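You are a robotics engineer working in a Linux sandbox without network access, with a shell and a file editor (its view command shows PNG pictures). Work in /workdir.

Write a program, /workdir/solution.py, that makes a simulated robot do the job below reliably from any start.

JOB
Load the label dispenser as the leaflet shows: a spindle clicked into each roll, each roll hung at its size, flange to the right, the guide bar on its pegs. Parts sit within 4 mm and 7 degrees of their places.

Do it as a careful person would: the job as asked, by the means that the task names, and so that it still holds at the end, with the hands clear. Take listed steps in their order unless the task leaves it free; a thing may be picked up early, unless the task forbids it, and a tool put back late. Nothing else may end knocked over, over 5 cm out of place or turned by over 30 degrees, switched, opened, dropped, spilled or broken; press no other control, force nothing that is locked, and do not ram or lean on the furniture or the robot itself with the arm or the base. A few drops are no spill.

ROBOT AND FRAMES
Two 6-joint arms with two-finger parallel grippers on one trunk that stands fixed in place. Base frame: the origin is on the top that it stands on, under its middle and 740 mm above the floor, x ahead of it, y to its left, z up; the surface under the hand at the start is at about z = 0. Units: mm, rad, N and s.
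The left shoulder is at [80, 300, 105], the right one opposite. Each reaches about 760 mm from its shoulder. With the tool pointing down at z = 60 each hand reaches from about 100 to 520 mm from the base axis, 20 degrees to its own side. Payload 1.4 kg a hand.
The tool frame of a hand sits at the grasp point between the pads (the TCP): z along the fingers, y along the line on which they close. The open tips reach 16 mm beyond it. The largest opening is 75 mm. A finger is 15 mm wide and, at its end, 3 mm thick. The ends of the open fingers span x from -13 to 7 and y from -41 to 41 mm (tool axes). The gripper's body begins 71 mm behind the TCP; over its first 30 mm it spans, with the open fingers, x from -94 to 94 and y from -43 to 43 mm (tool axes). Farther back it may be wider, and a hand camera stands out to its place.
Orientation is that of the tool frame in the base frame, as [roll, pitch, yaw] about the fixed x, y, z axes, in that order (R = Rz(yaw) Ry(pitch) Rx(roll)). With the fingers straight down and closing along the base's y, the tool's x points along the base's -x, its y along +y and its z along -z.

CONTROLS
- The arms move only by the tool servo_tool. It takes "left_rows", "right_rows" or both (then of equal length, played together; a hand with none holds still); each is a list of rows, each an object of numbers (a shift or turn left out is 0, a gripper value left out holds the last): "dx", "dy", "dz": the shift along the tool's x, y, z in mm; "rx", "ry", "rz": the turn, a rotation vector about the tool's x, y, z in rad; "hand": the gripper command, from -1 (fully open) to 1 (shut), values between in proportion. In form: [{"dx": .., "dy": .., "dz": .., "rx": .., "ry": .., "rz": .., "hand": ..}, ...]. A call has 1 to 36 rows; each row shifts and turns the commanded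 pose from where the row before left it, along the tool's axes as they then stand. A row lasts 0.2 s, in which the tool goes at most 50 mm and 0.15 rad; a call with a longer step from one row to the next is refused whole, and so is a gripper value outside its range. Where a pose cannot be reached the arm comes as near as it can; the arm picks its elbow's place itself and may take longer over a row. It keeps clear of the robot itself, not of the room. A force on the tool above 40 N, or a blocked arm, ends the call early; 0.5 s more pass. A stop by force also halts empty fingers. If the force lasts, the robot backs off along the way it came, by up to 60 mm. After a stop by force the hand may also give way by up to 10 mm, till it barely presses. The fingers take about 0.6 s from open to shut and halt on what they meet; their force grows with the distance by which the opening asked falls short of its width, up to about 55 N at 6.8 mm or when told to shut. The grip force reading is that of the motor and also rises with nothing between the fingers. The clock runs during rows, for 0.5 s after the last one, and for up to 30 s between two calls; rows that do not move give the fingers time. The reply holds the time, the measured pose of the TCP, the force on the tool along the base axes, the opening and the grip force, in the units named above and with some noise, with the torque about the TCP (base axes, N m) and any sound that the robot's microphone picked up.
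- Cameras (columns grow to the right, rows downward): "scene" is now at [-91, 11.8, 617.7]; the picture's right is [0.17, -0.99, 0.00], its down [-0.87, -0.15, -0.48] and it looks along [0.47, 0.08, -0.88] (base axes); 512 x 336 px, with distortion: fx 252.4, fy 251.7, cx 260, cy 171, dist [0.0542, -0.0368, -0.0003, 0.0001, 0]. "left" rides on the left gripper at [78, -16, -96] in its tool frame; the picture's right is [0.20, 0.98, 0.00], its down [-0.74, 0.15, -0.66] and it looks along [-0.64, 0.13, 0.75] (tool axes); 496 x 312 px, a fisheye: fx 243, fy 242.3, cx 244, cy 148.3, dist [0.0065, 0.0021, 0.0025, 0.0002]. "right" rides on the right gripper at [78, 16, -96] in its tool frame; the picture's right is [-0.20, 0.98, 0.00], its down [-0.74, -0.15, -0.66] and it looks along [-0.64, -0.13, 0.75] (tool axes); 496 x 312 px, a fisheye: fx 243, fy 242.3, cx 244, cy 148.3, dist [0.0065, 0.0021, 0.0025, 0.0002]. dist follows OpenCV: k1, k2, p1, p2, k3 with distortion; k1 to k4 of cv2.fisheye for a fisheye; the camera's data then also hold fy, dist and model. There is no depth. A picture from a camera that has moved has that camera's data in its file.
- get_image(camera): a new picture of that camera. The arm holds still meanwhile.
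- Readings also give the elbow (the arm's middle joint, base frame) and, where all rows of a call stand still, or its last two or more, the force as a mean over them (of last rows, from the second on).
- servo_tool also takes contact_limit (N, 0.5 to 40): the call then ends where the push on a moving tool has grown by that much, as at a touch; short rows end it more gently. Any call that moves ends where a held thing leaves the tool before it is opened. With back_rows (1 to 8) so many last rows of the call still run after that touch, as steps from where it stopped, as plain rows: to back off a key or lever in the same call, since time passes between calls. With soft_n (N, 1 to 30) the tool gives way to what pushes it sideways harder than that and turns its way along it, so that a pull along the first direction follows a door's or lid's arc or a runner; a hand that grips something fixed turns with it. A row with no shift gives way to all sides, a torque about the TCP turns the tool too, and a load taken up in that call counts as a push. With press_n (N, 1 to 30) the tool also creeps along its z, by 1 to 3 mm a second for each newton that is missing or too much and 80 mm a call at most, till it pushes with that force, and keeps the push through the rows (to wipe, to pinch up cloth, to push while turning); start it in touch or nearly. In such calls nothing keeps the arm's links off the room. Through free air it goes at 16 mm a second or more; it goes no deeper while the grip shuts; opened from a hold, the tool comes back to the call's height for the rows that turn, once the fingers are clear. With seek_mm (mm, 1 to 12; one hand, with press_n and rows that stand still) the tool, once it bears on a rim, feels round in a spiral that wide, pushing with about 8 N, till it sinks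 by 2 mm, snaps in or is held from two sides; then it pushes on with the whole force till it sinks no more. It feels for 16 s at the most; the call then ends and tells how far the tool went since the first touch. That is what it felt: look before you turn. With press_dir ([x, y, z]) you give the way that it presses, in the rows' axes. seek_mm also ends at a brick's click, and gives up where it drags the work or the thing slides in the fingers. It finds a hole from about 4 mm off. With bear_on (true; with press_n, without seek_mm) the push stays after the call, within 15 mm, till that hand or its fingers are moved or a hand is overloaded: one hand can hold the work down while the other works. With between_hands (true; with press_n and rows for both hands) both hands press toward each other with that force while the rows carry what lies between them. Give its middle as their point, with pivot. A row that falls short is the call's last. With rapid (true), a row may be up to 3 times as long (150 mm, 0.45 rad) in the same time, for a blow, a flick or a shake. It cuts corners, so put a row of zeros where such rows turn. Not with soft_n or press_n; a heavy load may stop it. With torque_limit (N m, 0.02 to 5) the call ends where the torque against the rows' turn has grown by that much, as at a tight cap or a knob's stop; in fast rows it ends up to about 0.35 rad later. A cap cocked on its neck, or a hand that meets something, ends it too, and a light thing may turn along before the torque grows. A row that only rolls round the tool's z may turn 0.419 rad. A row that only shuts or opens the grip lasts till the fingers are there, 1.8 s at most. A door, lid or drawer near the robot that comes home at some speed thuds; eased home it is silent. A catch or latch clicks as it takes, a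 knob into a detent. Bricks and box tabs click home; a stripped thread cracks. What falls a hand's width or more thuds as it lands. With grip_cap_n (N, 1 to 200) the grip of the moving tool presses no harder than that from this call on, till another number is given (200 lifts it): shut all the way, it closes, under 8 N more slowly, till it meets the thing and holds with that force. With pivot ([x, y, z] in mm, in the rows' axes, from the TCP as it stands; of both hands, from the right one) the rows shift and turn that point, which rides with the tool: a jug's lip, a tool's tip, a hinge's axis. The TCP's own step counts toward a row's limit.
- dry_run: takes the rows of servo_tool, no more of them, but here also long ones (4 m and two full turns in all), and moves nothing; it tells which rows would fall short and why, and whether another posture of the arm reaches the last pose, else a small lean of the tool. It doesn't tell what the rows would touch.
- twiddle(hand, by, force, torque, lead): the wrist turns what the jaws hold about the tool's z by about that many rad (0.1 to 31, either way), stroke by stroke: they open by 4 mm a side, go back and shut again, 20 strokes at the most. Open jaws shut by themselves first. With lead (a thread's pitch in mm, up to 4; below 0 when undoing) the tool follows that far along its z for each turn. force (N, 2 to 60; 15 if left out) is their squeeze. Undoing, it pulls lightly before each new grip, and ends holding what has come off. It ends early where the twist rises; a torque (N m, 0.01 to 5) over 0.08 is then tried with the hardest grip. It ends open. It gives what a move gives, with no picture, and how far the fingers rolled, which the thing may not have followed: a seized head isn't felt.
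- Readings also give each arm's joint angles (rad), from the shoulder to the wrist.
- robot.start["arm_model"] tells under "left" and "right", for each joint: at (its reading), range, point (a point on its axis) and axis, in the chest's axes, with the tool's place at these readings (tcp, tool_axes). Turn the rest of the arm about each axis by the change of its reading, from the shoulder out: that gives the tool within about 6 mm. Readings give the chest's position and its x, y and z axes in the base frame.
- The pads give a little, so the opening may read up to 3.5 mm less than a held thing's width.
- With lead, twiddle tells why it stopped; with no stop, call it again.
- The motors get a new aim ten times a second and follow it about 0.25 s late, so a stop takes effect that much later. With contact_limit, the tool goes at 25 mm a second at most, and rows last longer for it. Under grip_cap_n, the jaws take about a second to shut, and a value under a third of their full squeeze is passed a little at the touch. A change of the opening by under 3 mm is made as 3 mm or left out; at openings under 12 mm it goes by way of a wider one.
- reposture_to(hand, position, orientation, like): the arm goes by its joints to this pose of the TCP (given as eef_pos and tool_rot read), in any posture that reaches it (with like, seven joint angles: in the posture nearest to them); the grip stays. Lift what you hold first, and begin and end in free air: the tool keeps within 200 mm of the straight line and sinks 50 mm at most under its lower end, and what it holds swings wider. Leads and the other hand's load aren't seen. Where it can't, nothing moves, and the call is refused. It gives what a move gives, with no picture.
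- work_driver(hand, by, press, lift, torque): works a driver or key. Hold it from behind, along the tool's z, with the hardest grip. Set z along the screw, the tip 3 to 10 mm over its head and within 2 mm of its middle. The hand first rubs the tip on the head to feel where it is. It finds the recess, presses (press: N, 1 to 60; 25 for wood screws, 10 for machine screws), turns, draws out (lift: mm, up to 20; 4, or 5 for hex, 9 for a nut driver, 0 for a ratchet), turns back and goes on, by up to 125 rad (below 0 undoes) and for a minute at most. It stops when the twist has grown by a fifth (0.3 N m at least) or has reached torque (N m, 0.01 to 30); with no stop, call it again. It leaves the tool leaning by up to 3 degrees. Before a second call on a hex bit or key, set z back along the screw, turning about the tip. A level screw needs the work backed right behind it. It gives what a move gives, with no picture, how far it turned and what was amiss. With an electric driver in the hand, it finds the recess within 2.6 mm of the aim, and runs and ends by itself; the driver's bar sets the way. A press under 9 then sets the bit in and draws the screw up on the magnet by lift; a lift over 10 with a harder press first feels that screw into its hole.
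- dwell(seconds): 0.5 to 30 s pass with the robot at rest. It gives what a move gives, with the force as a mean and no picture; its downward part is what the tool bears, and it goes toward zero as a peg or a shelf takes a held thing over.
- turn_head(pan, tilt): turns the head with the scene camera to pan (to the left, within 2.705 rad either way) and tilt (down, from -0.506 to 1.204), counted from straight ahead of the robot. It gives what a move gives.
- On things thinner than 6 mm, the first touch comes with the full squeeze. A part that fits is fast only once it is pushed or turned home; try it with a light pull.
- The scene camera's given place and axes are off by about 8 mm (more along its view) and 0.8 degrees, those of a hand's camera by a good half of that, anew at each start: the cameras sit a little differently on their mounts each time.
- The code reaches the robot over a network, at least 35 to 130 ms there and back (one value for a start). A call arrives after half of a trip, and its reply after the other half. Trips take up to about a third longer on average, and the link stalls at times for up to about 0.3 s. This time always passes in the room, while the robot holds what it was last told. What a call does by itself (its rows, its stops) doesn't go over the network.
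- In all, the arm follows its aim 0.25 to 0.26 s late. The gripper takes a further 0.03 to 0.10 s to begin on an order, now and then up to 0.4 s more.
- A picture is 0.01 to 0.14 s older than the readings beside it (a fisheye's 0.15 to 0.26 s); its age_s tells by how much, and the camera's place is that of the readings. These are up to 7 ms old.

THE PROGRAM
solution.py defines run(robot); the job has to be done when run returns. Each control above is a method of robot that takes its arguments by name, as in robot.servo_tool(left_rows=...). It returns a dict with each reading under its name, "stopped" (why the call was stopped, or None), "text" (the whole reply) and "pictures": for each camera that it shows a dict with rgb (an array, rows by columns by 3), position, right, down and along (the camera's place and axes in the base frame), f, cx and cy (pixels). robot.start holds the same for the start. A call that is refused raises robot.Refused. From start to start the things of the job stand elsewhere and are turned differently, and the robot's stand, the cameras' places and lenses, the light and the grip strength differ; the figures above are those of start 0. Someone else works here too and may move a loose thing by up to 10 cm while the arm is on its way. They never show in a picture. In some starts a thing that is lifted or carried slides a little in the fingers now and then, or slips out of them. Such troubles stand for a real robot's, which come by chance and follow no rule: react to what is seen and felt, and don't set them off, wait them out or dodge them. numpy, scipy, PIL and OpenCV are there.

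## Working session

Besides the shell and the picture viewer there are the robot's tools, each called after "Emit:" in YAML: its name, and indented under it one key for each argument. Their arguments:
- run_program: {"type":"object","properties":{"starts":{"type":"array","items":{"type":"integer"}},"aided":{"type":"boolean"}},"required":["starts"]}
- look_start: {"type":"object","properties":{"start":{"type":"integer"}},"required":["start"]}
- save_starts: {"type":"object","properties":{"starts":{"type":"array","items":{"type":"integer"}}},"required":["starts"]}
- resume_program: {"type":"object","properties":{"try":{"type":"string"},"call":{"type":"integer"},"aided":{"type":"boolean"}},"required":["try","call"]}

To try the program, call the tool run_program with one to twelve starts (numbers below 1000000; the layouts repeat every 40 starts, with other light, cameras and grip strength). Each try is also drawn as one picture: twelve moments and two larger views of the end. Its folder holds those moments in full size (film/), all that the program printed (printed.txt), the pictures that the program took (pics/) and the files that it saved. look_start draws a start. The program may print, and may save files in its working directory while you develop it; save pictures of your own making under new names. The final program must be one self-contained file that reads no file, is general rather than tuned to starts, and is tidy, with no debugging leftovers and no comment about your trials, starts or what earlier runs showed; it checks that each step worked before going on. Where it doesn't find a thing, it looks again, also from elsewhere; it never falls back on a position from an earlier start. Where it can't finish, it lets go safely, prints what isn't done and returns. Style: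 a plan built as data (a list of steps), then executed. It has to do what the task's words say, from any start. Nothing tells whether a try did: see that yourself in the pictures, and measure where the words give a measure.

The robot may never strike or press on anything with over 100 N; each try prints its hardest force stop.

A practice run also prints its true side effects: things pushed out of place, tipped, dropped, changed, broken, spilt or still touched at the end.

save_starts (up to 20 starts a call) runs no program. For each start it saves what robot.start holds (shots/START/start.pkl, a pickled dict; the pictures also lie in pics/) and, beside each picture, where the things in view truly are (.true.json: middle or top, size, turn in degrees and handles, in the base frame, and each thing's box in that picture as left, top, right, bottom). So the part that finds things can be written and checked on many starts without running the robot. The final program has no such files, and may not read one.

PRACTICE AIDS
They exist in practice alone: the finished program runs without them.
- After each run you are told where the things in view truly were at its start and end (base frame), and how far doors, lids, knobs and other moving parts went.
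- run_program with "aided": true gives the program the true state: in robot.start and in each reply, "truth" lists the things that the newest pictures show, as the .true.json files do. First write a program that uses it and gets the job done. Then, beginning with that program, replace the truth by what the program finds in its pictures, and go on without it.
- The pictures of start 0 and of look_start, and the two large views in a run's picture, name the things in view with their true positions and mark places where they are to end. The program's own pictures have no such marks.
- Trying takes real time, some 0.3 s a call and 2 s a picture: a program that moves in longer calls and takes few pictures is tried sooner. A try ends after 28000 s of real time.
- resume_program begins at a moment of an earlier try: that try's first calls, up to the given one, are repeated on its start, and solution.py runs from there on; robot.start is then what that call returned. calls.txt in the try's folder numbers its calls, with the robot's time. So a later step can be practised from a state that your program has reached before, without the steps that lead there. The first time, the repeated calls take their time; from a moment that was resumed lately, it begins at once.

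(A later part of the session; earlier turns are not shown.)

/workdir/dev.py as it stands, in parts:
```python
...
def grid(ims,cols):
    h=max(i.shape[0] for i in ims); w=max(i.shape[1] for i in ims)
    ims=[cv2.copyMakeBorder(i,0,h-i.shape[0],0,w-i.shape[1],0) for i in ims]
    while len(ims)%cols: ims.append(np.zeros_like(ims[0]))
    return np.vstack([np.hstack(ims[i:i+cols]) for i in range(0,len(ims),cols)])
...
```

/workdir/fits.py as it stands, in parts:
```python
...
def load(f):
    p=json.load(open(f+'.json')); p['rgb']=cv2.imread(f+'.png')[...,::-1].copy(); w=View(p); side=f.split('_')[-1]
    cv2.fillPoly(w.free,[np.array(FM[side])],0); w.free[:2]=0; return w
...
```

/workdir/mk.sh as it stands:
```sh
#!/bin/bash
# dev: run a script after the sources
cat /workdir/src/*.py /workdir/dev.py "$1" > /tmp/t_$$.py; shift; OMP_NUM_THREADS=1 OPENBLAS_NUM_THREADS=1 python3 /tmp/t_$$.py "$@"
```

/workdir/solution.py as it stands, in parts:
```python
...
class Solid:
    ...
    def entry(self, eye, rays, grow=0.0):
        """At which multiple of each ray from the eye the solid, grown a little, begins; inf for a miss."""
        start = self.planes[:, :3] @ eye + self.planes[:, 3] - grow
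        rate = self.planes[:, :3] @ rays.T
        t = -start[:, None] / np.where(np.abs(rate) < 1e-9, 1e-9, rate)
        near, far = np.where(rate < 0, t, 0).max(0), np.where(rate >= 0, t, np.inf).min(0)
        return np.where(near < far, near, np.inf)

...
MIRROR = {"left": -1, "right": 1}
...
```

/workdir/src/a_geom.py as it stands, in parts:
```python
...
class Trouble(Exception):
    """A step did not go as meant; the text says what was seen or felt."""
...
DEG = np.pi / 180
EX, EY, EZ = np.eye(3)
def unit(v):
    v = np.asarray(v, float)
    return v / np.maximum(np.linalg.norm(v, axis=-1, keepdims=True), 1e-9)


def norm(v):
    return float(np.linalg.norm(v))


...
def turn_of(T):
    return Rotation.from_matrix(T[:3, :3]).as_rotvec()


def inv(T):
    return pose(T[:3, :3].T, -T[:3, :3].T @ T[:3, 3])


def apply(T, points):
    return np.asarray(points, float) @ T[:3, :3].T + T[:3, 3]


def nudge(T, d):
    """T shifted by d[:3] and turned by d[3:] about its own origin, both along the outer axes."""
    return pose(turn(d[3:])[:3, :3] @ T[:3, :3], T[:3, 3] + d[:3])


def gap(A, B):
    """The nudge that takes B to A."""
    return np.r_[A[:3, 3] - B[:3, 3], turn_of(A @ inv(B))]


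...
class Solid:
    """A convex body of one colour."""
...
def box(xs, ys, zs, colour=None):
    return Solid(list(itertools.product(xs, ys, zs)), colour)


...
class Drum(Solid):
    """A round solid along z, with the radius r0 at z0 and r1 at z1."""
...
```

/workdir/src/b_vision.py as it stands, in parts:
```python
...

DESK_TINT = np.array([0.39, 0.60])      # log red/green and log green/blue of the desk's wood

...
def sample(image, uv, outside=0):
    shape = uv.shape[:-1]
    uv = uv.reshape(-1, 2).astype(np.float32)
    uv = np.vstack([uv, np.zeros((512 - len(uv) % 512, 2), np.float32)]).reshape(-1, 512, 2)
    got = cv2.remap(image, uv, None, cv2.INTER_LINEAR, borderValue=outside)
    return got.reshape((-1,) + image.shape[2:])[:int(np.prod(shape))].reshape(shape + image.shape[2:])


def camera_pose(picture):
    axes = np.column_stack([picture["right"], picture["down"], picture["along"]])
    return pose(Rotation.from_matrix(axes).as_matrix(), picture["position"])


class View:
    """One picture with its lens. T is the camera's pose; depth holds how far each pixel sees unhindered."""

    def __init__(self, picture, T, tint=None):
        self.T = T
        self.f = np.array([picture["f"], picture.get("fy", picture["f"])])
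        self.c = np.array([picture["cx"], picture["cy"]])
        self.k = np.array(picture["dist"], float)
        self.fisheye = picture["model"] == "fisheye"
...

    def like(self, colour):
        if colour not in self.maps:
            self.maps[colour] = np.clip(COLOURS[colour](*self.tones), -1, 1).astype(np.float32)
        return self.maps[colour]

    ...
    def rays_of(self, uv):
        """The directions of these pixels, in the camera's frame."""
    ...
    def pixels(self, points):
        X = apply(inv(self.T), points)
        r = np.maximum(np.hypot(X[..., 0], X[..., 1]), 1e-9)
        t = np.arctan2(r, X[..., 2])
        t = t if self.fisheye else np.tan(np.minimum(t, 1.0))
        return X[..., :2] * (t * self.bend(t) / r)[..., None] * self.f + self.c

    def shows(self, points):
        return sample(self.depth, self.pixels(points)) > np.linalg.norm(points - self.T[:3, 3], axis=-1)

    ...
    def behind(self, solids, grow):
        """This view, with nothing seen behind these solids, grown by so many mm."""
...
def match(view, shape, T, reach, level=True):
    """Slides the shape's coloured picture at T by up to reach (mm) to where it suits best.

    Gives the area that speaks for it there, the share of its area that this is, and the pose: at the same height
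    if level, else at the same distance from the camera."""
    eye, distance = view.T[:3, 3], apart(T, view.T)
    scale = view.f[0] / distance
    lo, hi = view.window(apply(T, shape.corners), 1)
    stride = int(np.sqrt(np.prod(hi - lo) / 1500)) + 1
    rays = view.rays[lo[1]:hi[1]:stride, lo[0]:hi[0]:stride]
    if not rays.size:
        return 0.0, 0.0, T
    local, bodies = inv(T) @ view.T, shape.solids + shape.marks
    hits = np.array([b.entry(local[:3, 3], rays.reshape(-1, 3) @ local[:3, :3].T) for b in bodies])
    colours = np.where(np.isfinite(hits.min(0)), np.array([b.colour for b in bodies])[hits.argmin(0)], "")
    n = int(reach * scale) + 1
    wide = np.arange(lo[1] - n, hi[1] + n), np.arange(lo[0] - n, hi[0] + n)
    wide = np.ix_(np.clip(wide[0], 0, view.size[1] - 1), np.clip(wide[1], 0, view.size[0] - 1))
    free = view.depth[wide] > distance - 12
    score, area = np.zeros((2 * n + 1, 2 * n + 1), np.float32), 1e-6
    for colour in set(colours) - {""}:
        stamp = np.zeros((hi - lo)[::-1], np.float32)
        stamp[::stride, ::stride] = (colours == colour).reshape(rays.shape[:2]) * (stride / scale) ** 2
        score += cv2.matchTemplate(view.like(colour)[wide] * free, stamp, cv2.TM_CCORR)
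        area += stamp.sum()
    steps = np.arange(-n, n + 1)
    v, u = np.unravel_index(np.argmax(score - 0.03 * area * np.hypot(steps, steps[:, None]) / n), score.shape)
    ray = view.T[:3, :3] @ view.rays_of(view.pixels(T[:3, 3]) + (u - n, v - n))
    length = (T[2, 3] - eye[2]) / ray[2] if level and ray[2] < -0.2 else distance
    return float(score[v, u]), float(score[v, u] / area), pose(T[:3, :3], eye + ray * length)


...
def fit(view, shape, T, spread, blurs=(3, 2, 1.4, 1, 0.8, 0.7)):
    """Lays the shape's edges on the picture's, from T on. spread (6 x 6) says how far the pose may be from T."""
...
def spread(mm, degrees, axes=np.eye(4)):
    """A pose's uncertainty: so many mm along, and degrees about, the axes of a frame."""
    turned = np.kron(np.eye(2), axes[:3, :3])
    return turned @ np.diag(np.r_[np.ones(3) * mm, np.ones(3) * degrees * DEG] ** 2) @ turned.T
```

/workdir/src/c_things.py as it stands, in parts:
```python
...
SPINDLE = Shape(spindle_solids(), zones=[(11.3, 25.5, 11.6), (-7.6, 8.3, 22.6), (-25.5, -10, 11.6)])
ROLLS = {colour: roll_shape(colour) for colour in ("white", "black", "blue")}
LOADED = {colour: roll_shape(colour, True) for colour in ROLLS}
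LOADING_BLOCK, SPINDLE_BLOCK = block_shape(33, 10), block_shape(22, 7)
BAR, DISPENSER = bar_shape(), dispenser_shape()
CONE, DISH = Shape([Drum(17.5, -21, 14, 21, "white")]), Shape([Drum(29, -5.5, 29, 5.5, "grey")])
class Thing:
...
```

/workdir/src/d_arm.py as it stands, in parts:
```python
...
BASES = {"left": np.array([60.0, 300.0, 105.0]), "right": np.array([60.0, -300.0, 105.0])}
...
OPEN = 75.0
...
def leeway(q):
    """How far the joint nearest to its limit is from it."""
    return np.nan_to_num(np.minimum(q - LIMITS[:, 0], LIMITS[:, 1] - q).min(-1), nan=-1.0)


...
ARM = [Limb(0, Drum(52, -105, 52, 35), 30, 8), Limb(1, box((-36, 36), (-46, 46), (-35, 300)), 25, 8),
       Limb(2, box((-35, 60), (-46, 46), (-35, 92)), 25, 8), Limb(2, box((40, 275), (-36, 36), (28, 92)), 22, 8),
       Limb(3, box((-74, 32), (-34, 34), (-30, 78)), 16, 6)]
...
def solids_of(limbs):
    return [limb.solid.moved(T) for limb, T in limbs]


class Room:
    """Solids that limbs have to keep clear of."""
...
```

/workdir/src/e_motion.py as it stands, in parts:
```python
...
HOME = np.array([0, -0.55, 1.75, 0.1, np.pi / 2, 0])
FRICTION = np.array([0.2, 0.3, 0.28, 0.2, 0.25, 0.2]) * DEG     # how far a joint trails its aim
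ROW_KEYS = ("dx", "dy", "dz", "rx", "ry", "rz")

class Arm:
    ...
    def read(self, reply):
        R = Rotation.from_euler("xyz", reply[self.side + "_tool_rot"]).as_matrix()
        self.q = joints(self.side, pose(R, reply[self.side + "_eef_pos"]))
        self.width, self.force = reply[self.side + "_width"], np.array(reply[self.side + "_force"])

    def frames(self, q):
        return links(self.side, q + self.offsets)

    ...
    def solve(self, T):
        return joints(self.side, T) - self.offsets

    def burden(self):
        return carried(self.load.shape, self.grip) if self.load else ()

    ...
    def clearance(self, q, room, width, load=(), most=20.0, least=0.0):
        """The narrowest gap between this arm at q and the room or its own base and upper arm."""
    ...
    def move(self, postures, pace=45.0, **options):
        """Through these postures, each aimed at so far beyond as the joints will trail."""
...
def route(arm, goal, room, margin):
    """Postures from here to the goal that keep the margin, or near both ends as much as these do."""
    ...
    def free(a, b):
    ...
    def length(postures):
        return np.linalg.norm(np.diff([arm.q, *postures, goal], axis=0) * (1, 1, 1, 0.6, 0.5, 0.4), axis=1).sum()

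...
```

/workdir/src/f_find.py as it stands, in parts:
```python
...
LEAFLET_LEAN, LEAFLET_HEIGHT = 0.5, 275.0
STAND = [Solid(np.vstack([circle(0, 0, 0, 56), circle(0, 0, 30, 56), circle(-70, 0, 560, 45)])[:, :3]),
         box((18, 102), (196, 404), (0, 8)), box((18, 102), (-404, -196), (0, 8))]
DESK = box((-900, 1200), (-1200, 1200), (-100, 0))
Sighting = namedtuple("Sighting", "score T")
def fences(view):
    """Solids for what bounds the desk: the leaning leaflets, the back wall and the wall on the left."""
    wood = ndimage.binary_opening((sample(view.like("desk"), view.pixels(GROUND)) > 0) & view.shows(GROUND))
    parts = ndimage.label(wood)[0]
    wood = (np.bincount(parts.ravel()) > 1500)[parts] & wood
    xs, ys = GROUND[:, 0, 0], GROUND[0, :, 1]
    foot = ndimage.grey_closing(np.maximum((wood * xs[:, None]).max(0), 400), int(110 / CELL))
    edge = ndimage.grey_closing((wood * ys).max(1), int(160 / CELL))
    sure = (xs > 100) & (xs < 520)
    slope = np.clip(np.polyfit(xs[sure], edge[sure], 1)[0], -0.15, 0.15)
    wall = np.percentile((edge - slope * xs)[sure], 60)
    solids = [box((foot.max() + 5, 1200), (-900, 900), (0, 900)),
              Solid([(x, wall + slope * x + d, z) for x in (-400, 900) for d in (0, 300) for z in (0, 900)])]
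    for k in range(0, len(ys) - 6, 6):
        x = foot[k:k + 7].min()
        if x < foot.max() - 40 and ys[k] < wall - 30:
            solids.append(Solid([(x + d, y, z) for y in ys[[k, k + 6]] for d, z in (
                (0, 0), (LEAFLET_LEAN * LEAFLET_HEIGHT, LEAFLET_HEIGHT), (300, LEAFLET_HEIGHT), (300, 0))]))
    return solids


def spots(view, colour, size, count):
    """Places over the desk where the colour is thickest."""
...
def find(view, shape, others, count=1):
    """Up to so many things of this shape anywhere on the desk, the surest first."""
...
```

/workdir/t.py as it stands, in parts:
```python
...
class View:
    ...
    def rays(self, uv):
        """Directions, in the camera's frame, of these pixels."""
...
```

```bash
cd /workdir && python3 - <<'E'
import re
p='src/b_vision.py'; s=open(p).read()
old=s[s.index('class View:'):s.index('    def like(self')]
new='''def tones_of(picture):
    """Each pixel's two tints and its light."""
    log = np.log(cv2.GaussianBlur(np.asarray(picture["rgb"], np.float32), (0, 0), 0.6) + 8)
    return np.dstack([log[..., 0] - log[..., 1], log[..., 1] - log[..., 2], log[..., 1]])


def wood_tones(picture):
    """A sample of the tones of the desk's wood in a picture: they tell the camera's colour cast."""
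    tones = tones_of(picture)[::6, ::6]
    return tones[(np.abs(tones[..., :2] - WOOD[:2]) < (0.15, 0.25)).all(-1)]


class View:
    """One picture with its lens. T is the camera's pose; depth holds how far each pixel sees unhindered."""

    def __init__(self, picture, T, wood):
        self.T = T
        self.f = np.array([picture["f"], picture.get("fy", picture["f"])])
        self.c = np.array([picture["cx"], picture["cy"]])
        self.k = np.array(picture["dist"], float)
        self.fisheye = picture["model"] == "fisheye"
        self.rgb = cv2.GaussianBlur(np.asarray(picture["rgb"], np.float32), (0, 0), 0.6)
        self.size = np.array(self.rgb.shape[1::-1])
        self.rays = self.rays_of(np.moveaxis(np.indices(self.size), 0, -1).transpose(1, 0, 2))
        self.depth = np.pad(1e4 * (self.rays[2:-2, 2:-2, 2] > np.cos(59 * DEG)), 2).astype(np.float32)
        self.tones = np.moveaxis(tones_of(picture) - wood + WOOD, -1, 0)
        self.maps = {}

'''
s=s.replace(old,new)
s=s.replace("DESK_TINT = np.array([0.39, 0.60])      # log red/green and log green/blue of the desk's wood","WOOD = np.array([0.39, 0.60, 0.0])      # the desk's log red/green, log green/blue and log light")
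s=s.replace('''    score, area = np.zeros((2 * n + 1, 2 * n + 1), np.float32), 1e-6
    for colour in set(colours) - {""}:
        stamp = np.zeros((hi - lo)[::-1], np.float32)
        stamp[::stride, ::stride] = (colours == colour).reshape(rays.shape[:2]) * (stride / scale) ** 2
        score += cv2.matchTemplate(view.like(colour)[wide] * free, stamp, cv2.TM_CCORR)
        area += stamp.sum()
    steps = np.arange(-n, n + 1)
    v, u = np.unravel_index(np.argmax(score - 0.03 * area * np.hypot(steps, steps[:, None]) / n), score.shape)
''','''    score, whole = np.zeros((2 * n + 1, 2 * n + 1), np.float32), np.full((hi - lo)[::-1], 1e-9, np.float32)
    for colour in set(colours) - {""}:
        stamp = np.zeros_like(whole)
        stamp[::stride, ::stride] = (colours == colour).reshape(rays.shape[:2]) * (stride / scale) ** 2
        score += cv2.matchTemplate(view.like(colour)[wide] * free, stamp, cv2.TM_CCORR)
        whole += stamp
    steps = np.arange(-n, n + 1)
    v, u = np.unravel_index(np.argmax(score - 0.03 * whole.sum() * np.hypot(steps, steps[:, None]) / n), score.shape)
    area = max((whole * free[v:v + len(whole), u:u + whole.shape[1]]).sum(), 0.4 * whole.sum())
''')
s=s.replace("the share of its area that this is","the share of its unhidden area that this is")
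open(p,'w').write(s)
E
cat > src/g_cell.py <<'E'
# ---------------------------------------------------------------- the work cell: what is where

TURNS = Rotation.random(4000, random_state=0).as_matrix()
HEAD = (0.0, 1.05)


def poses_with(point, at):
    """Tool poses in all orientations that bring a point of the tool's frame to a place."""
    poses = np.tile(np.eye(4), (len(TURNS), 1, 1))
    poses[:, :3, :3], poses[:, :3, 3] = TURNS, at - TURNS @ point
    return poses


class Cell:
    """The two arms, the cameras and all that is known to stand around them."""

    def __init__(self, robot):
        self.robot = robot
        self.arms = {side: Arm(robot, side) for side in BASES}
        self.things, self.fences = [], []
        self.head_error = np.eye(4)
        self.woods = {camera: wood_tones(picture) for camera, picture in robot.start["pictures"].items()}

    def __getitem__(self, name):
        return next(thing for thing in self.things if thing.name == name)

    def other(self, arm):
        return next(a for a in self.arms.values() if a is not arm)

    def holder(self, thing):
        return next((arm for arm in self.arms.values() if arm.load is thing), None)

    def solids(self, *but):
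        """Of the things at rest."""
        return [s for thing in self.things if thing not in but and not self.holder(thing) for s in thing.solids()]

    def room(self, *but, extra=()):
        return Room([DESK, *STAND, *self.fences, *self.solids(*but), *extra])

    def go(self, arm, q, margin=18.0):
        """Takes the arm to a posture, round whatever is in the way."""
        other = self.other(arm)
        extra = other.solids() + solids_of([(limb, other.T @ at) for limb, at in other.burden()])
        arm.move(route(arm, q, self.room(extra=extra), margin))

    def park(self, arm):
        if not arm.load and np.abs(arm.q - HOME).max() > 0.1:
            self.go(arm, HOME)

    def snap(self, camera):
        picture = self.robot.get_image(camera=camera)["pictures"][camera]
        self.woods[camera] = np.vstack([self.woods[camera], wood_tones(picture)])
        return Shot(camera, picture, {side: (arm.q, arm.width) for side, arm in self.arms.items()})

    def eye(self, shot):
        if shot.camera == "scene":
            return camera_pose(shot.picture) @ self.head_error
        arm = self.arms[shot.camera]
        return arm.frames(shot.arms[arm.side][0])[4] @ arm.mount

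    def view(self, shot):
        """The picture, as far as the robot itself and the fences leave it free."""
        view = View(shot.picture, self.eye(shot), np.median(self.woods[shot.camera], axis=0))
        for side, arm in self.arms.items():
            solids = arm.solids(*shot.arms[side])
            view = view.behind(solids[-len(ARM):], 8).behind(solids[:-len(ARM)], 1 if side == shot.camera else 2)
        return view.behind(STAND, 8).behind(self.fences, 0)

    def look(self, camera):
        return self.view(self.snap(camera))

    def viewpoints(self, arm, target, distance, steep=0.6):
        """Postures from which the hand's camera looks down on the target, and how steeply."""
        ray = unit((0, 0, 110) - arm.mount[:3, 3])
        postures, slopes = arm.solve(poses_with(arm.mount[:3, 3] + distance * ray, target)), -TURNS[:, 2] @ ray
        good = (leeway(postures) > 0.1) & (slopes > steep)
        return postures[good], slopes[good]


Shot = namedtuple("Shot", "camera picture arms")


E
cat > src/h_calib.py <<'E'
# ---------------------------------------------------------------- learning how arms and cameras err

CLUTTER = box((60, 700), (-700, 700), (0, 65))      # whatever may lie on the desk
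CALIBRATION_VIEWS = 7


def catch(view, shape, T, reach):
    """The shape's fit where it may be up to reach (mm) and some degrees from T."""
    starts = [nudge(T, np.r_[0, 0, 0, 0, 0, yaw * DEG]) for yaw in ((0, -3, 3, -6, 6, -9, 9) if reach > 20 else (0,))]
    fits = [fit(view, shape, match(view, shape, start, reach, False)[2], spread(12, 5), (5, 4, 3, 2, 1.4, 1, 0.8, 0.7))
            for start in starts]
    return max(fits, key=lambda f: f.support)


class Calibration:
    """Joint offsets and camera mounts under which all pictures show the dispenser in one place."""

    SIZES = np.r_[np.tile(np.r_[[1.5 * DEG] * 6, [4] * 3, [0.5 * DEG] * 3], 2), [9] * 3, [0.8 * DEG] * 3, 99, 99, 1]

    def __init__(self, cell):
        self.cell, self.records, self.x = cell, [], np.zeros(len(self.SIZES))
        self.mounts = [arm.mount for arm in cell.arms.values()]
        self.place = cell["dispenser"].T

    def adopt(self, x):
        x, cell = x * self.SIZES, self.cell
        for arm, mount, part in zip(cell.arms.values(), self.mounts, (x[:12], x[12:24])):
            arm.offsets, arm.mount = part[:6], nudge(mount, part[6:])
        cell.head_error = nudge(np.eye(4), x[24:30])
        cell["dispenser"].T = nudge(self.place, np.r_[x[30:32], 0, 0, 0, x[32]])

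    def misses(self, x):
        self.adopt(x)
        misses = [weight @ gap(self.cell.eye(shot) @ seen, self.cell["dispenser"].T)
                  for shot, seen, weight in self.records]
        return np.concatenate([x] + [miss / (1 + miss @ miss / 30) ** 0.25 for miss in misses])

    def add(self, shot, reach):
        view = self.cell.view(shot)
        found = catch(view, DISPENSER, self.cell["dispenser"].T, reach)
        if found.support > 0.5 and found.seen > 0.5:
            doubt = np.linalg.inv(found.information) + spread(0.3, 0.1)
            self.records.append((shot, inv(view.T) @ found.T, np.linalg.cholesky(np.linalg.inv(doubt)).T))
            self.x = least_squares(self.misses, self.x, diff_step=None, max_nfev=12).x
            self.adopt(self.x)
        return found

    def count(self, camera):
        return sum(shot.camera == camera for shot, _, _ in self.records)


def calibrate(cell, overview):
    """Looks at the dispenser from postures far apart; gives the pictures."""
    calibration, shots = Calibration(cell), []
    calibration.add(overview, 10)
    for arm in cell.arms.values():
        target, room = apply(cell["dispenser"].T, (0, -10, 30)), cell.room(extra=[CLUTTER])
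        postures, slopes = map(np.concatenate, zip(*(cell.viewpoints(arm, target, d, 0.55) for d in (210, 250, 300))))
        worth, used = slopes.copy(), []
        while calibration.count(arm.side) < CALIBRATION_VIEWS:
            k = int(np.argmax(worth))
            if worth[k] <= 0 or len(used) > 2 * CALIBRATION_VIEWS:
                raise Trouble(f"the {arm.side} camera does not make out the dispenser")
            worth[k], margin = 0, 45 if calibration.count(arm.side) < 2 else 25
            if arm.clearance(postures[k], room, OPEN, (), margin + 1, margin) < margin:
                continue
            arm.move(route(arm, postures[k], room, margin))
            shots.append(cell.snap(arm.side))
            found = calibration.add(shots[-1], 60 if calibration.count(arm.side) < 4 else 15)
            trace(arm.side, arm.q, found.support, found.seen, lambda: gap(found.T, cell["dispenser"].T) * [1, 1, 1, 57, 57, 57])
            used.append(postures[k])
            distances = np.linalg.norm((postures[:, None] - used) * (1, 1, 1, 1, 1, 0.6), axis=2).min(1)
            worth = (worth > 0) * distances * slopes
        arm.move(route(arm, HOME, room, 25))
    trace(lambda: (calibration.x * calibration.SIZES)[:30].reshape(-1, 6) * np.array([[57] * 6, [1, 1, 1, 57, 57, 57]] * 2 + [[1, 1, 1, 57, 57, 57]]))
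    trace(lambda: np.linalg.norm(calibration.misses(calibration.x)[33:].reshape(-1, 6), axis=1))
    return shots


E
cat >> dev.py <<'E'
def trace(*a):
    a=[x() if callable(x) else x for x in a]
    print(*[round(x,2) if isinstance(x,float) else x for x in a])
def dump(cell,name,**more):
    d=dict(arms={s:{k:v for k,v in vars(a).items() if k not in('robot','load')}|{'load':a.load and a.load.name} for s,a in cell.arms.items()},
      things=[(t.name,shape_name(t.shape),{k:v for k,v in vars(t).items() if k not in('name','shape')}) for t in cell.things],fences=[f.corners for f in cell.fences],
      rest={k:v for k,v in vars(cell).items() if k not in('robot','arms','things','fences')},**more)
    pickle.dump(d,open(name,'wb'))
def shapes():
    return dict(SPINDLE=SPINDLE,LB=LOADING_BLOCK,SB=SPINDLE_BLOCK,BAR=BAR,D=DISPENSER,CONE=CONE,DISH=DISH,**ROLLS,**{'L'+k:v for k,v in LOADED.items()})
def shape_name(s): return [k for k,v in shapes().items() if v is s][0]
def undump(name,robot=None):
    d=pickle.load(open(name,'rb')); c=Cell.__new__(Cell); c.robot=robot; vars(c).update(d['rest']); c.fences=[Solid(f) for f in d['fences']]; c.things=[]; c.arms={}
    for n,s,v in d['things']:
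        t=Thing(n,shapes()[s],v['T']); vars(t).update(v); c.things.append(t)
    for s,v in d['arms'].items():
        a=Arm.__new__(Arm); vars(a).update(v); a.robot=robot; a.load=a.load and c[a.load]; c.arms[s]=a
    return c,d
E
cat > x.py <<'E'
class R: pass
r=R(); r.start=start(0); a=Arm(r,'left')
for f in np.linspace(0,1,7):
    q=a.q+(HOME-a.q)*f; c=np.vstack([s.corners for s in a.solids(q)]); k=np.argmax(c[:,0]-0.5*np.minimum(c[:,2],275)); print(a.frames(q)[4][:3,3],c[k],c[:,0].min())
for i in (1,10,34):
    r.start=start(i); c=Cell(r); p=picture(f'runs/007_start{i}/pics/005_scene'); 
    for a in c.arms.values(): a.q=HOME
    sh=Shot('scene',p,{s:(HOME,75) for s in BASES}); t0=time.time(); c.fences=fences(c.view(sh)); w=c.view(sh); print(time.time()-t0)
    S=find(w,DISPENSER,c.room(),2); print([(round(s.score,2),s.T[:3,3],turn_of(s.T)[2]/DEG) for s in S],time.time()-t0)
    c.things=[Thing('dispenser',DISPENSER,S[0].T)]
    for a in c.arms.values(): print([len(c.viewpoints(a,S[0].T[:3,3]+30*EZ,d,.55)[0]) for d in (210,250,300)])
E
./mk.sh x.py
```

```text
[398.  295.7 120.4] [491.99 339.24 180.02] 8.00174766191244
[429.66 296.2  155.96] [501.24 339.81 241.16] 8.001213656183118
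[454.53 296.82 207.07] [467.93 337.21 196.57] 8.00077674104493
[467.05 297.57 271.42] [482.96 337.97 265.47] 8.000436917313657
[462.6  298.39 344.92] [479.5  338.82 344.08] -30.02491904108986
[438.01 299.23 422.11] [454.28 339.7  426.46] -78.56136028488163
[391.93 300.   496.65] [409.22 262.5  494.18] -123.94770985840094
0.237168550491333
[] 0.45529866218566895Traceback (most recent call last):
  File "/tmp/t_2486.py", line 1044, in <module>
    c.things=[Thing('dispenser',DISPENSER,S[0].T)]
                                          ~^^^
IndexError: list index out of range
```

```bash
cd /workdir && cat > x.py <<'E'
class R: pass
r=R(); ims=[]
for i in (1,10,34):
    r.start=start(i); c=Cell(r); p=picture(f'runs/007_start{i}/pics/005_scene'); 
    for a in c.arms.values(): a.q=HOME
    sh=Shot('scene',p,{s:(HOME,75) for s in BASES}); c.fences=fences(c.view(sh)); w=c.view(sh)
    print(spots(w,'grey',130,10)[:,:2].tolist(), [f.corners[:,0].min() for f in c.fences[:1]+c.fences[2:]][:12], c.fences[1].corners[[0,4]])
    rgb=w.rgb[...,::-1].astype(np.uint8)
    def m(k): return cv2.cvtColor(((w.like(k)+1)*127*(w.depth>600)).astype(np.uint8),cv2.COLOR_GRAY2BGR)
    ims+=[rgb,m('grey'),m('pine')]
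cv2.imwrite('v/a.png',grid(ims,3))
E
./mk.sh x.py
```

```text
[[316.0, -636.0]] [np.float64(405.0)] [[-400.    0.    0.]
 [ 900.    0.    0.]]
[[308.0, -648.0]] [np.float64(405.0)] [[-400.    0.    0.]
 [ 900.    0.    0.]]
[[312.0, -624.0], [568.0, 632.0]] [np.float64(665.0), np.float64(400.0), np.float64(400.0), np.float64(400.0), np.float64(400.0), np.float64(400.0), np.float64(400.0), np.float64(400.0), np.float64(400.0), np.float64(400.0), np.float64(400.0), np.float64(400.0)] [[-400.    475.28    0.  ]
 [ 900.    670.28    0.  ]]
```

View /workdir/v/a.png

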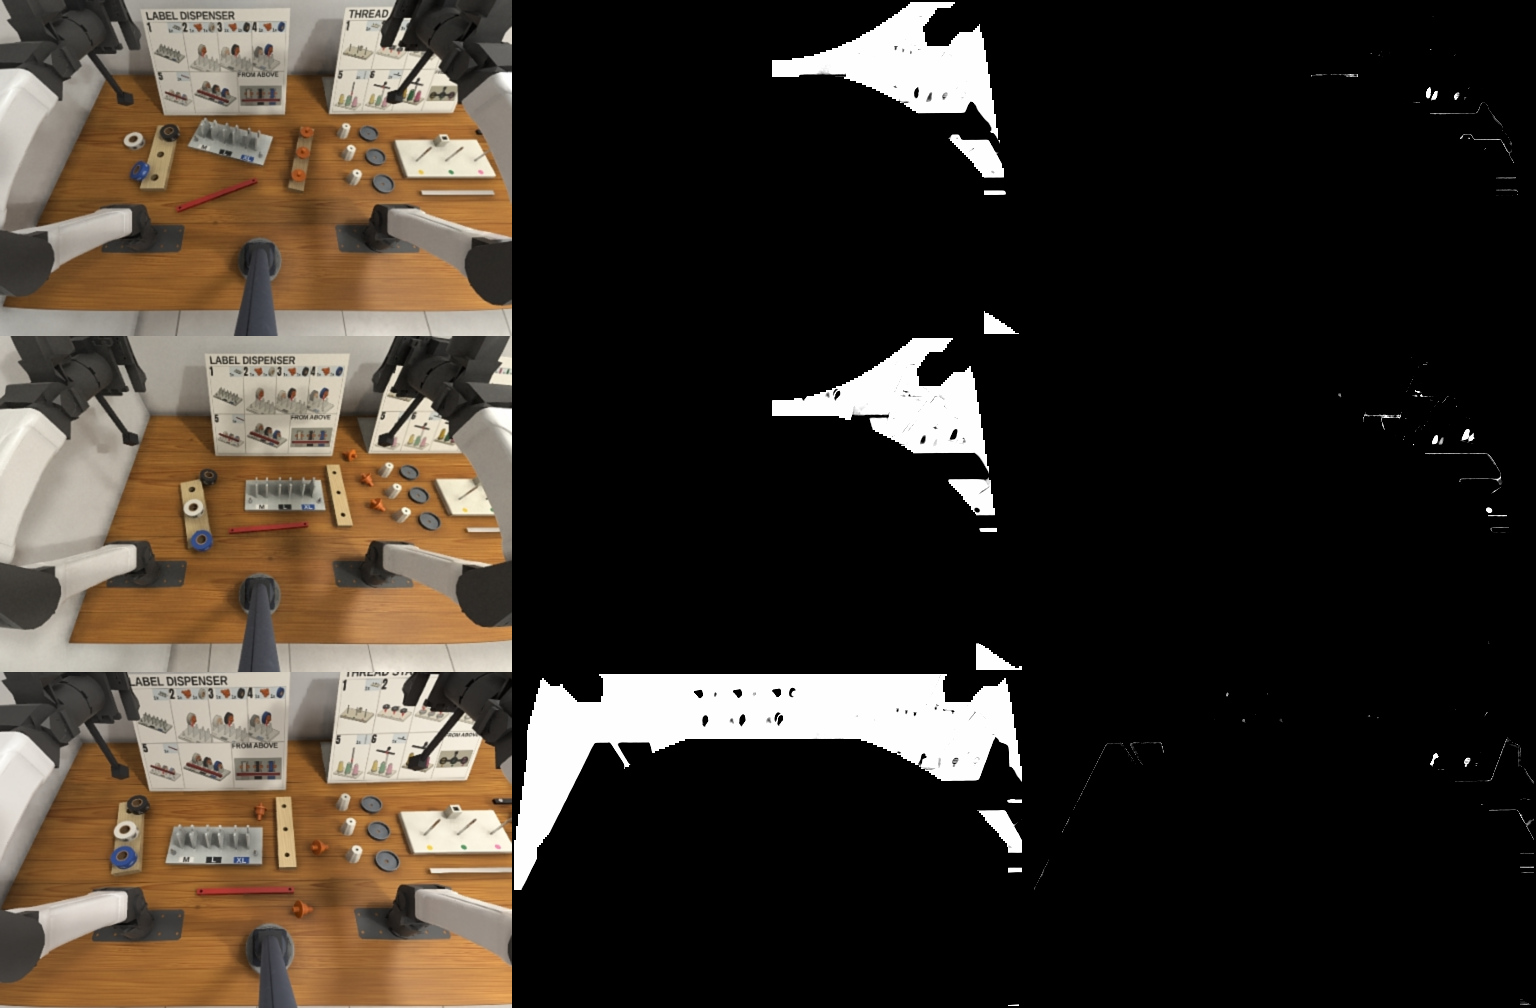

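```bash
cd /workdir && python3 - <<'E'
p='src/f_find.py'; s=open(p).read()
old=s[s.index('STAND = ['):s.index('DESK = box')]
s=s.replace(old,'''POST = Drum(50, 0, 40, 560)
STAND = [box((-250, 56), (-56, 56), (0, 32)), box((18, 102), (196, 404), (0, 8)), box((18, 102), (-404, -196), (0, 8))]
''')
open(p,'w').write(s)
p='src/g_cell.py'; s=open(p).read()
s=s.replace("[DESK, *STAND,","[DESK, POST, *STAND,")
open(p,'w').write(s)
E
./mk.sh x.py
```

```text
[[308.0, -580.0], [376.0, 112.0], [648.0, 636.0], [372.0, 400.0], [496.0, -604.0]] [np.float64(713.0), np.float64(504.0), np.float64(500.0), np.float64(500.0), np.float64(500.0), np.float64(496.0), np.float64(496.0), np.float64(496.0), np.float64(496.0), np.float64(496.0), np.float64(496.0), np.float64(500.0)] [[-400.    487.48    0.  ]
 [ 900.    682.48    0.  ]]
[[304.0, -60.0], [304.0, -636.0], [644.0, 480.0], [392.0, -492.0], [256.0, 204.0], [492.0, -12.0], [480.0, -180.0], [488.0, -700.0]] [np.float64(705.0), np.float64(488.0), np.float64(488.0), np.float64(488.0), np.float64(488.0), np.float64(488.0), np.float64(488.0), np.float64(488.0), np.float64(488.0), np.float64(488.0), np.float64(488.0), np.float64(488.0)] [[-400.    337.48    0.  ]
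 [ 900.    532.48    0.  ]]
[[296.0, -544.0], [252.0, 136.0], [620.0, 644.0], [292.0, 360.0], [520.0, 440.0], [456.0, -8.0], [484.0, -552.0], [448.0, 156.0], [484.0, -432.0]] [np.float64(685.0), np.float64(548.0), np.float64(508.0), np.float64(488.0), np.float64(488.0), np.float64(488.0), np.float64(488.0), np.float64(488.0), np.float64(484.0), np.float64(484.0), np.float64(484.0), np.float64(484.0)] [[-400.    502.88    0.  ]
 [ 900.    697.88    0.  ]]
```

View /workdir/v/a.png

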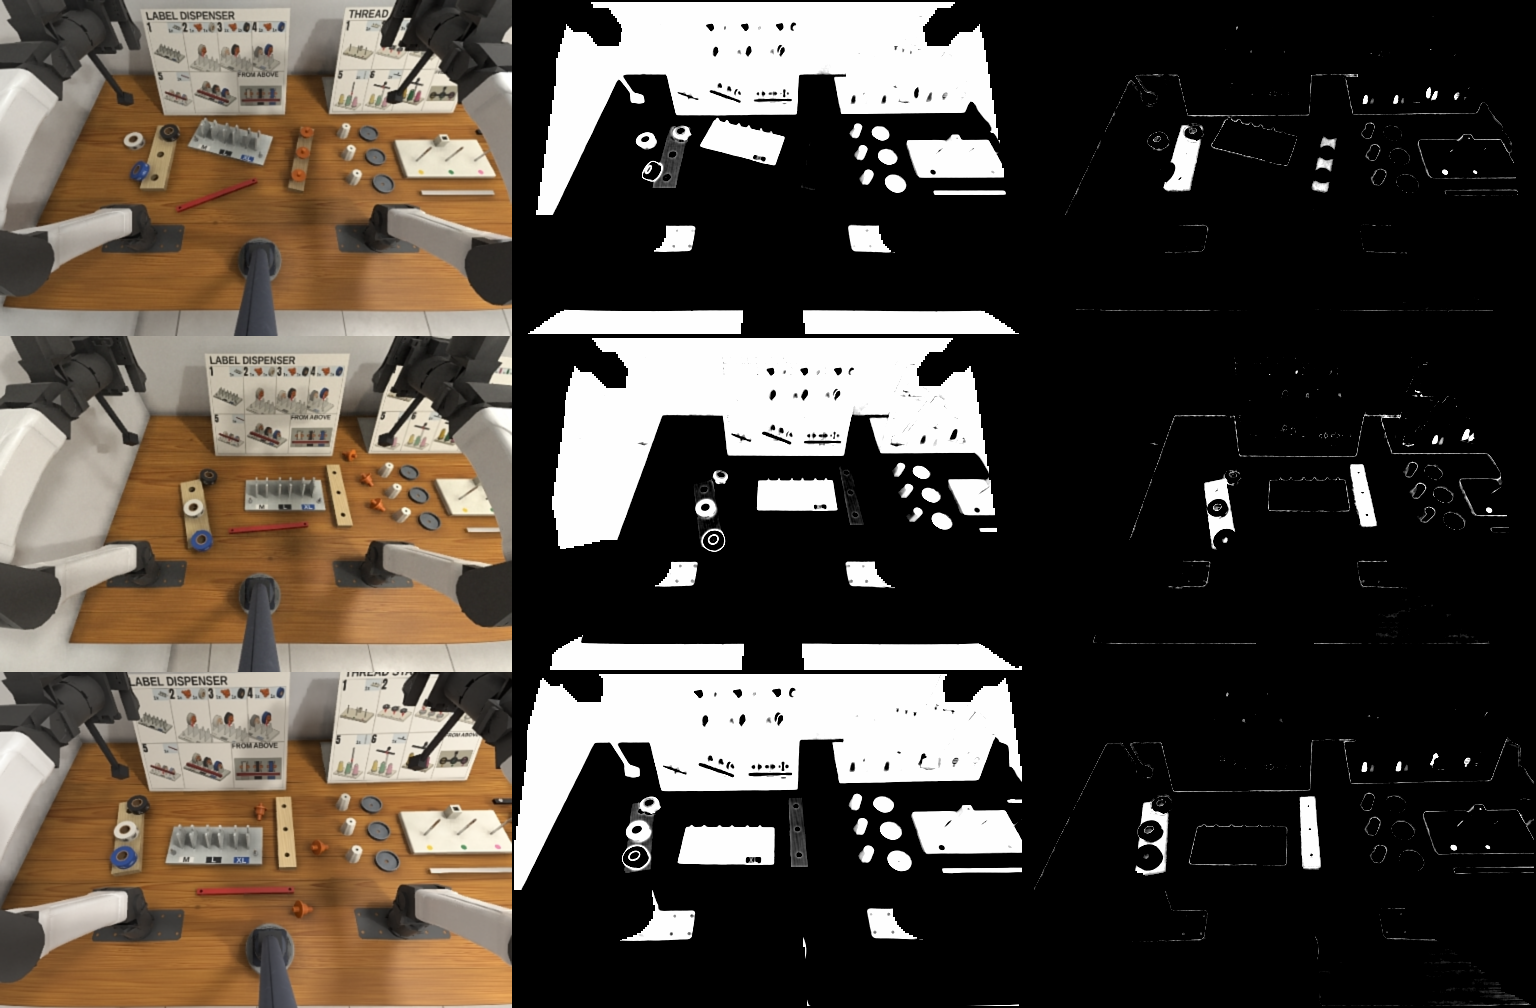

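```bash
cd /workdir && cat > x.py <<'E'
class R: pass
r=R(); ims=[]
for i in (1,10,34):
    r.start=start(i); c=Cell(r); p=picture(f'runs/007_start{i}/pics/005_scene'); 
    sh=Shot('scene',p,{s:(HOME,75) for s in BASES}); view=c.view(sh)
    wood = ndimage.binary_opening((sample(view.like("desk"), view.pixels(GROUND)) > 0) & view.shows(GROUND))
    xs, ys = GROUND[:, 0, 0], GROUND[0, :, 1]
    print((wood*ys).max(1)[::10], (wood*xs[:,None]).max(0)[100::12])
E
./mk.sh x.py; grep -n "HOME\|PARK\|park" e4.py e5.py | head -5; cat runs/007_start1/calls.txt | head
```

```text
[420. 384. 184. 184. 188. 592. 592. 592. 592. 592. 592. 592. 592. 592. 592. 592. 592. 596. 592. 576.   0.] [496. 496. 708. 708. 700. 496. 496. 496. 492. 492. 492. 492. 492. 492. 580. 700. 700. 704. 704.   0.   0.   0.   0.]
[424. 380. 184. 184. 184. 276. 448. 444. 444. 444. 444. 448. 444. 444. 444. 448. 444. 444. 444. 432.   0.] [608. 480. 480. 480. 480. 480. 480. 484. 484. 484. 560. 700. 700. 700. 700. 700.   0.   0.   0.   0.   0.   0.   0.]
[420. 384. 180. 176. 184. 608. 608. 608. 608. 608. 608. 608. 604. 604. 604. 604. 604. 604. 584.   0.   0.] [480. 480. 676. 680. 680. 452. 448. 448. 448. 448. 448. 444. 444. 444. 528. 652. 660. 660. 656.   0.   0.   0.   0.]
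e4.py:15:    HOME=np.array([0,-.5,2.0,.3,np.pi/2,0])
e4.py:16:    for s in BASES: go(s,HOME)
e4.py:21:        r=go(side,aim[side],10); go(side,HOME)
1 4.0 s servo_tool
2 8.0 s servo_tool
3 9.4 s turn_head
4 9.5 s get_image
5 14.1 s servo_tool
6 14.9 s servo_tool
7 15.8 s servo_tool
8 16.6 s servo_tool
9 17.4 s servo_tool
10 18.2 s servo_tool
```

```bash
cd /workdir && python3 - <<'E'
p='src/f_find.py'; s=open(p).read()
old=s[s.index('    edge = ndimage.grey_closing((wood * ys)'):s.index('    for k in range(0, len(ys) - 6, 6)')]
s=s.replace(old,'''    wall = np.percentile((wood * ys).max(1)[(xs > 220) & (xs < 600)], 70)
    solids = [box((foot.max() + 5, 1200), (-900, 900), (0, 900)), box((-400, 900), (wall, wall + 300), (0, 900))]
''')
open(p,'w').write(s)
p='src/g_cell.py'; s=open(p).read()
s=s.replace('''        return postures[good], slopes[good]
''','''        return postures[good], slopes[good]

    def peer(self, arm, target, distance, unlike=()):
        """Brings the hand's camera over the target, to another place than the postures in unlike."""
        postures, slopes = self.viewpoints(arm, target, distance)
        cost = np.linalg.norm((postures - arm.q) * EFFORT, axis=1) - 6 * slopes
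        for q in unlike:
            cost += 4 * (np.linalg.norm(postures - q, axis=1) < 0.9)
        other = self.other(arm).solids()
        room = self.room(extra=other + [CLUTTER])
        for q in postures[np.argsort(cost)]:
            eye = (arm.frames(q)[4] @ arm.mount)[:3, 3]
            if (arm.clearance(q, room, OPEN, arm.burden(), 16, 15) > 15
                    and all(s.entry(eye, (target - eye)[None], 10)[0] > 1 for s in arm.solids(q)[-len(ARM):] + other)):
                return self.go(arm, q)
        raise Trouble(f"the {arm.side} camera cannot be brought over the place")
''')
s=s.replace('HEAD = (0.0, 1.05)','HEAD = (0.0, 1.05)\nCLUTTER = box((60, 700), (-700, 700), (0, 60))      # whatever may lie on the desk')
open(p,'w').write(s)
p='src/h_calib.py'; s=open(p).read()
s=s.replace("CLUTTER = box((60, 700), (-700, 700), (0, 65))      # whatever may lie on the desk\n","")
s=s.replace("        arm.move(route(arm, HOME, room, 25))\n","""        for x, y in ((220, -250), (380, -200)):
            cell.peer(arm, np.array([x, y * MIRROR[arm.side], 15]), 290, [arm.q])
            shots.append(cell.snap(arm.side))
        arm.move(route(arm, HOME, room, 25))
""")
open(p,'w').write(s)
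p='src/e_motion.py'; s=open(p).read()
s=s.replace("* (1, 1, 1, 0.6, 0.5, 0.4), axis=1)","* EFFORT, axis=1)").replace("ROW_KEYS = (","EFFORT = np.array([1, 1, 1, 0.6, 0.5, 0.4])                    # how much each joint's way counts\nROW_KEYS = (")
open(p,'w').write(s)
E
cat > e6.py <<'E'
def run(robot):
    cell=Cell(robot)
    for arm in cell.arms.values(): arm.move([HOME])
    robot.turn_head(pan=HEAD[0],tilt=HEAD[1])
    overview=cell.snap('scene'); cell.fences=fences(cell.view(overview))
    S=find(cell.view(overview),DISPENSER,cell.room(),2); print([(round(s.score,2),s.T[:3,3],round(turn_of(s.T)[2]/DEG)) for s in S])
    cell.things=[Thing('dispenser',DISPENSER,S[0].T)]
    t0=time.process_time()
    shots=[overview]+calibrate(cell,overview)
    T=cell['dispenser'].T; print(T[:3,3],turn_of(T)/DEG,time.process_time()-t0)
    dump(cell,'cell.pkl',shots=[tuple(s) for s in shots])
E
cat > bld.sh <<'E'
#!/bin/bash
cat /workdir/src/*.py /workdir/dev.py "$@" > /workdir/solution.py; python3 -m py_compile /workdir/solution.py
E
chmod +x bld.sh; ./bld.sh e6.py
```

```text
(no output)
```

Emit:
run_program:
  starts: [0,21]

```text
start 0: the program crashed; ended at 9 s after 4 calls; force stops 0; side effects: none; picture: runs/009_start0/film.png
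truly, at the start (base frame, mm): dispenser base middle [290.0, 24.0, 32.0], turned -86.0 degrees; label roll middle [257.0, 266.0, 28.0], turned -78.0 degrees; label roll middle [432.0, 170.0, 10.0], turned 10.0 degrees; label roll middle [179.0, 250.0, 28.0], turned 22.0 degrees; guide bar middle [156.0, 67.0, 6.0], turned 112.0 degrees; roll spindle middle [299.0, -214.0, 15.0], turned 105.0 degrees; roll spindle middle [429.0, -271.0, 15.0], turned -68.0 degrees; roll spindle middle [427.0, -34.0, 15.0], turned -33.0 degrees; cone holder middle [400.0, -322.0, 21.0], turned -90.0 degrees; cone holder middle [315.0, -322.0, 21.0], turned -90.0 degrees; cone dish middle [399.0, -405.0, 6.0], turned -90.0 degrees; loading block middle [257.0, 266.0, 9.0], turned -78.0 degrees; cone dish middle [307.0, -405.0, 6.0], turned -90.0 degrees; cone holder middle [230.0, -322.0, 21.0], turned -90.0 degrees; spindle block middle [310.0, -150.0, 9.0], turned -90.0 degrees; cone dish middle [215.0, -405.0, 6.0], turned -90.0 degrees
truly, at the end (base frame, mm): dispenser base middle [290.0, 24.0, 32.0], turned -86.0 degrees; label roll middle [257.0, 266.0, 28.0], turned -78.0 degrees; label roll middle [432.0, 170.0, 10.0], turned 10.0 degrees; label roll middle [179.0, 250.0, 28.0], turned 22.0 degrees; guide bar middle [156.0, 67.0, 6.0], turned 112.0 degrees; roll spindle middle [299.0, -214.0, 15.0], turned 105.0 degrees; roll spindle middle [429.0, -271.0, 15.0], turned -68.0 degrees; roll spindle middle [427.0, -34.0, 15.0], turned -33.0 degrees
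[(0.76, array([294.51,  32.67,  -0.12]), -85)]
Traceback (most recent call last):
  File "solution.py", line 1058, in run
    shots=[overview]+calibrate(cell,overview)
                     ~~~~~~~~~^^^^^^^^^^^^^^^
  File "solution.py", line 990, in calibrate
    raise Trouble(f"the {arm.side} camera does not make out the dispenser")
<run_path>.Trouble: the left camera does not make out the dispenser

start 21: the program crashed; ended at 9 s after 4 calls; force stops 0; side effects: none; picture: runs/009_start21/film.png
truly, at the start (base frame, mm): dispenser base middle [312.0, 43.0, 32.0], turned -125.0 degrees; label roll middle [238.0, 288.0, 28.0], turned -101.0 degrees; label roll middle [316.0, 273.0, 28.0], turned -51.0 degrees; label roll middle [159.0, 302.0, 28.0], turned -1.0 degrees; guide bar middle [142.0, 93.0, 6.0], turned -82.0 degrees; roll spindle middle [130.0, -210.0, 15.0], turned -159.0 degrees; roll spindle middle [235.0, -229.0, 15.0], turned -133.0 degrees; roll spindle middle [368.0, -257.0, 15.0], turned 174.0 degrees; cone holder middle [400.0, -322.0, 21.0], turned -90.0 degrees; cone holder middle [315.0, -322.0, 21.0], turned -90.0 degrees; cone dish middle [399.0, -405.0, 6.0], turned -90.0 degrees; cone dish middle [307.0, -405.0, 6.0], turned -90.0 degrees; loading block middle [238.0, 288.0, 9.0], turned -101.0 degrees; cone holder middle [230.0, -322.0, 21.0], turned -90.0 degrees; spindle block middle [310.0, -150.0, 9.0], turned -90.0 degrees; cone dish middle [215.0, -405.0, 6.0], turned -90.0 degrees
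truly, at the end (base frame, mm): dispenser base middle [312.0, 43.0, 32.0], turned -125.0 degrees; label roll middle [238.0, 288.0, 28.0], turned -101.0 degrees; label roll middle [316.0, 273.0, 28.0], turned -51.0 degrees; label roll middle [159.0, 302.0, 28.0], turned -1.0 degrees; guide bar middle [142.0, 93.0, 6.0], turned -82.0 degrees; roll spindle middle [130.0, -210.0, 15.0], turned -159.0 degrees; roll spindle middle [235.0, -229.0, 15.0], turned -133.0 degrees; roll spindle middle [368.0, -257.0, 15.0], turned 174.0 degrees
[(0.74, array([326.09,  39.56,  -0.11]), -126)]
Traceback (most recent call last):
  File "solution.py", line 1058, in run
    shots=[overview]+calibrate(cell,overview)
                     ~~~~~~~~~^^^^^^^^^^^^^^^
  File "solution.py", line 990, in calibrate
    raise Trouble(f"the {arm.side} camera does not make out the dispenser")
<run_path>.Trouble: the left camera does not make out the dispenser
```

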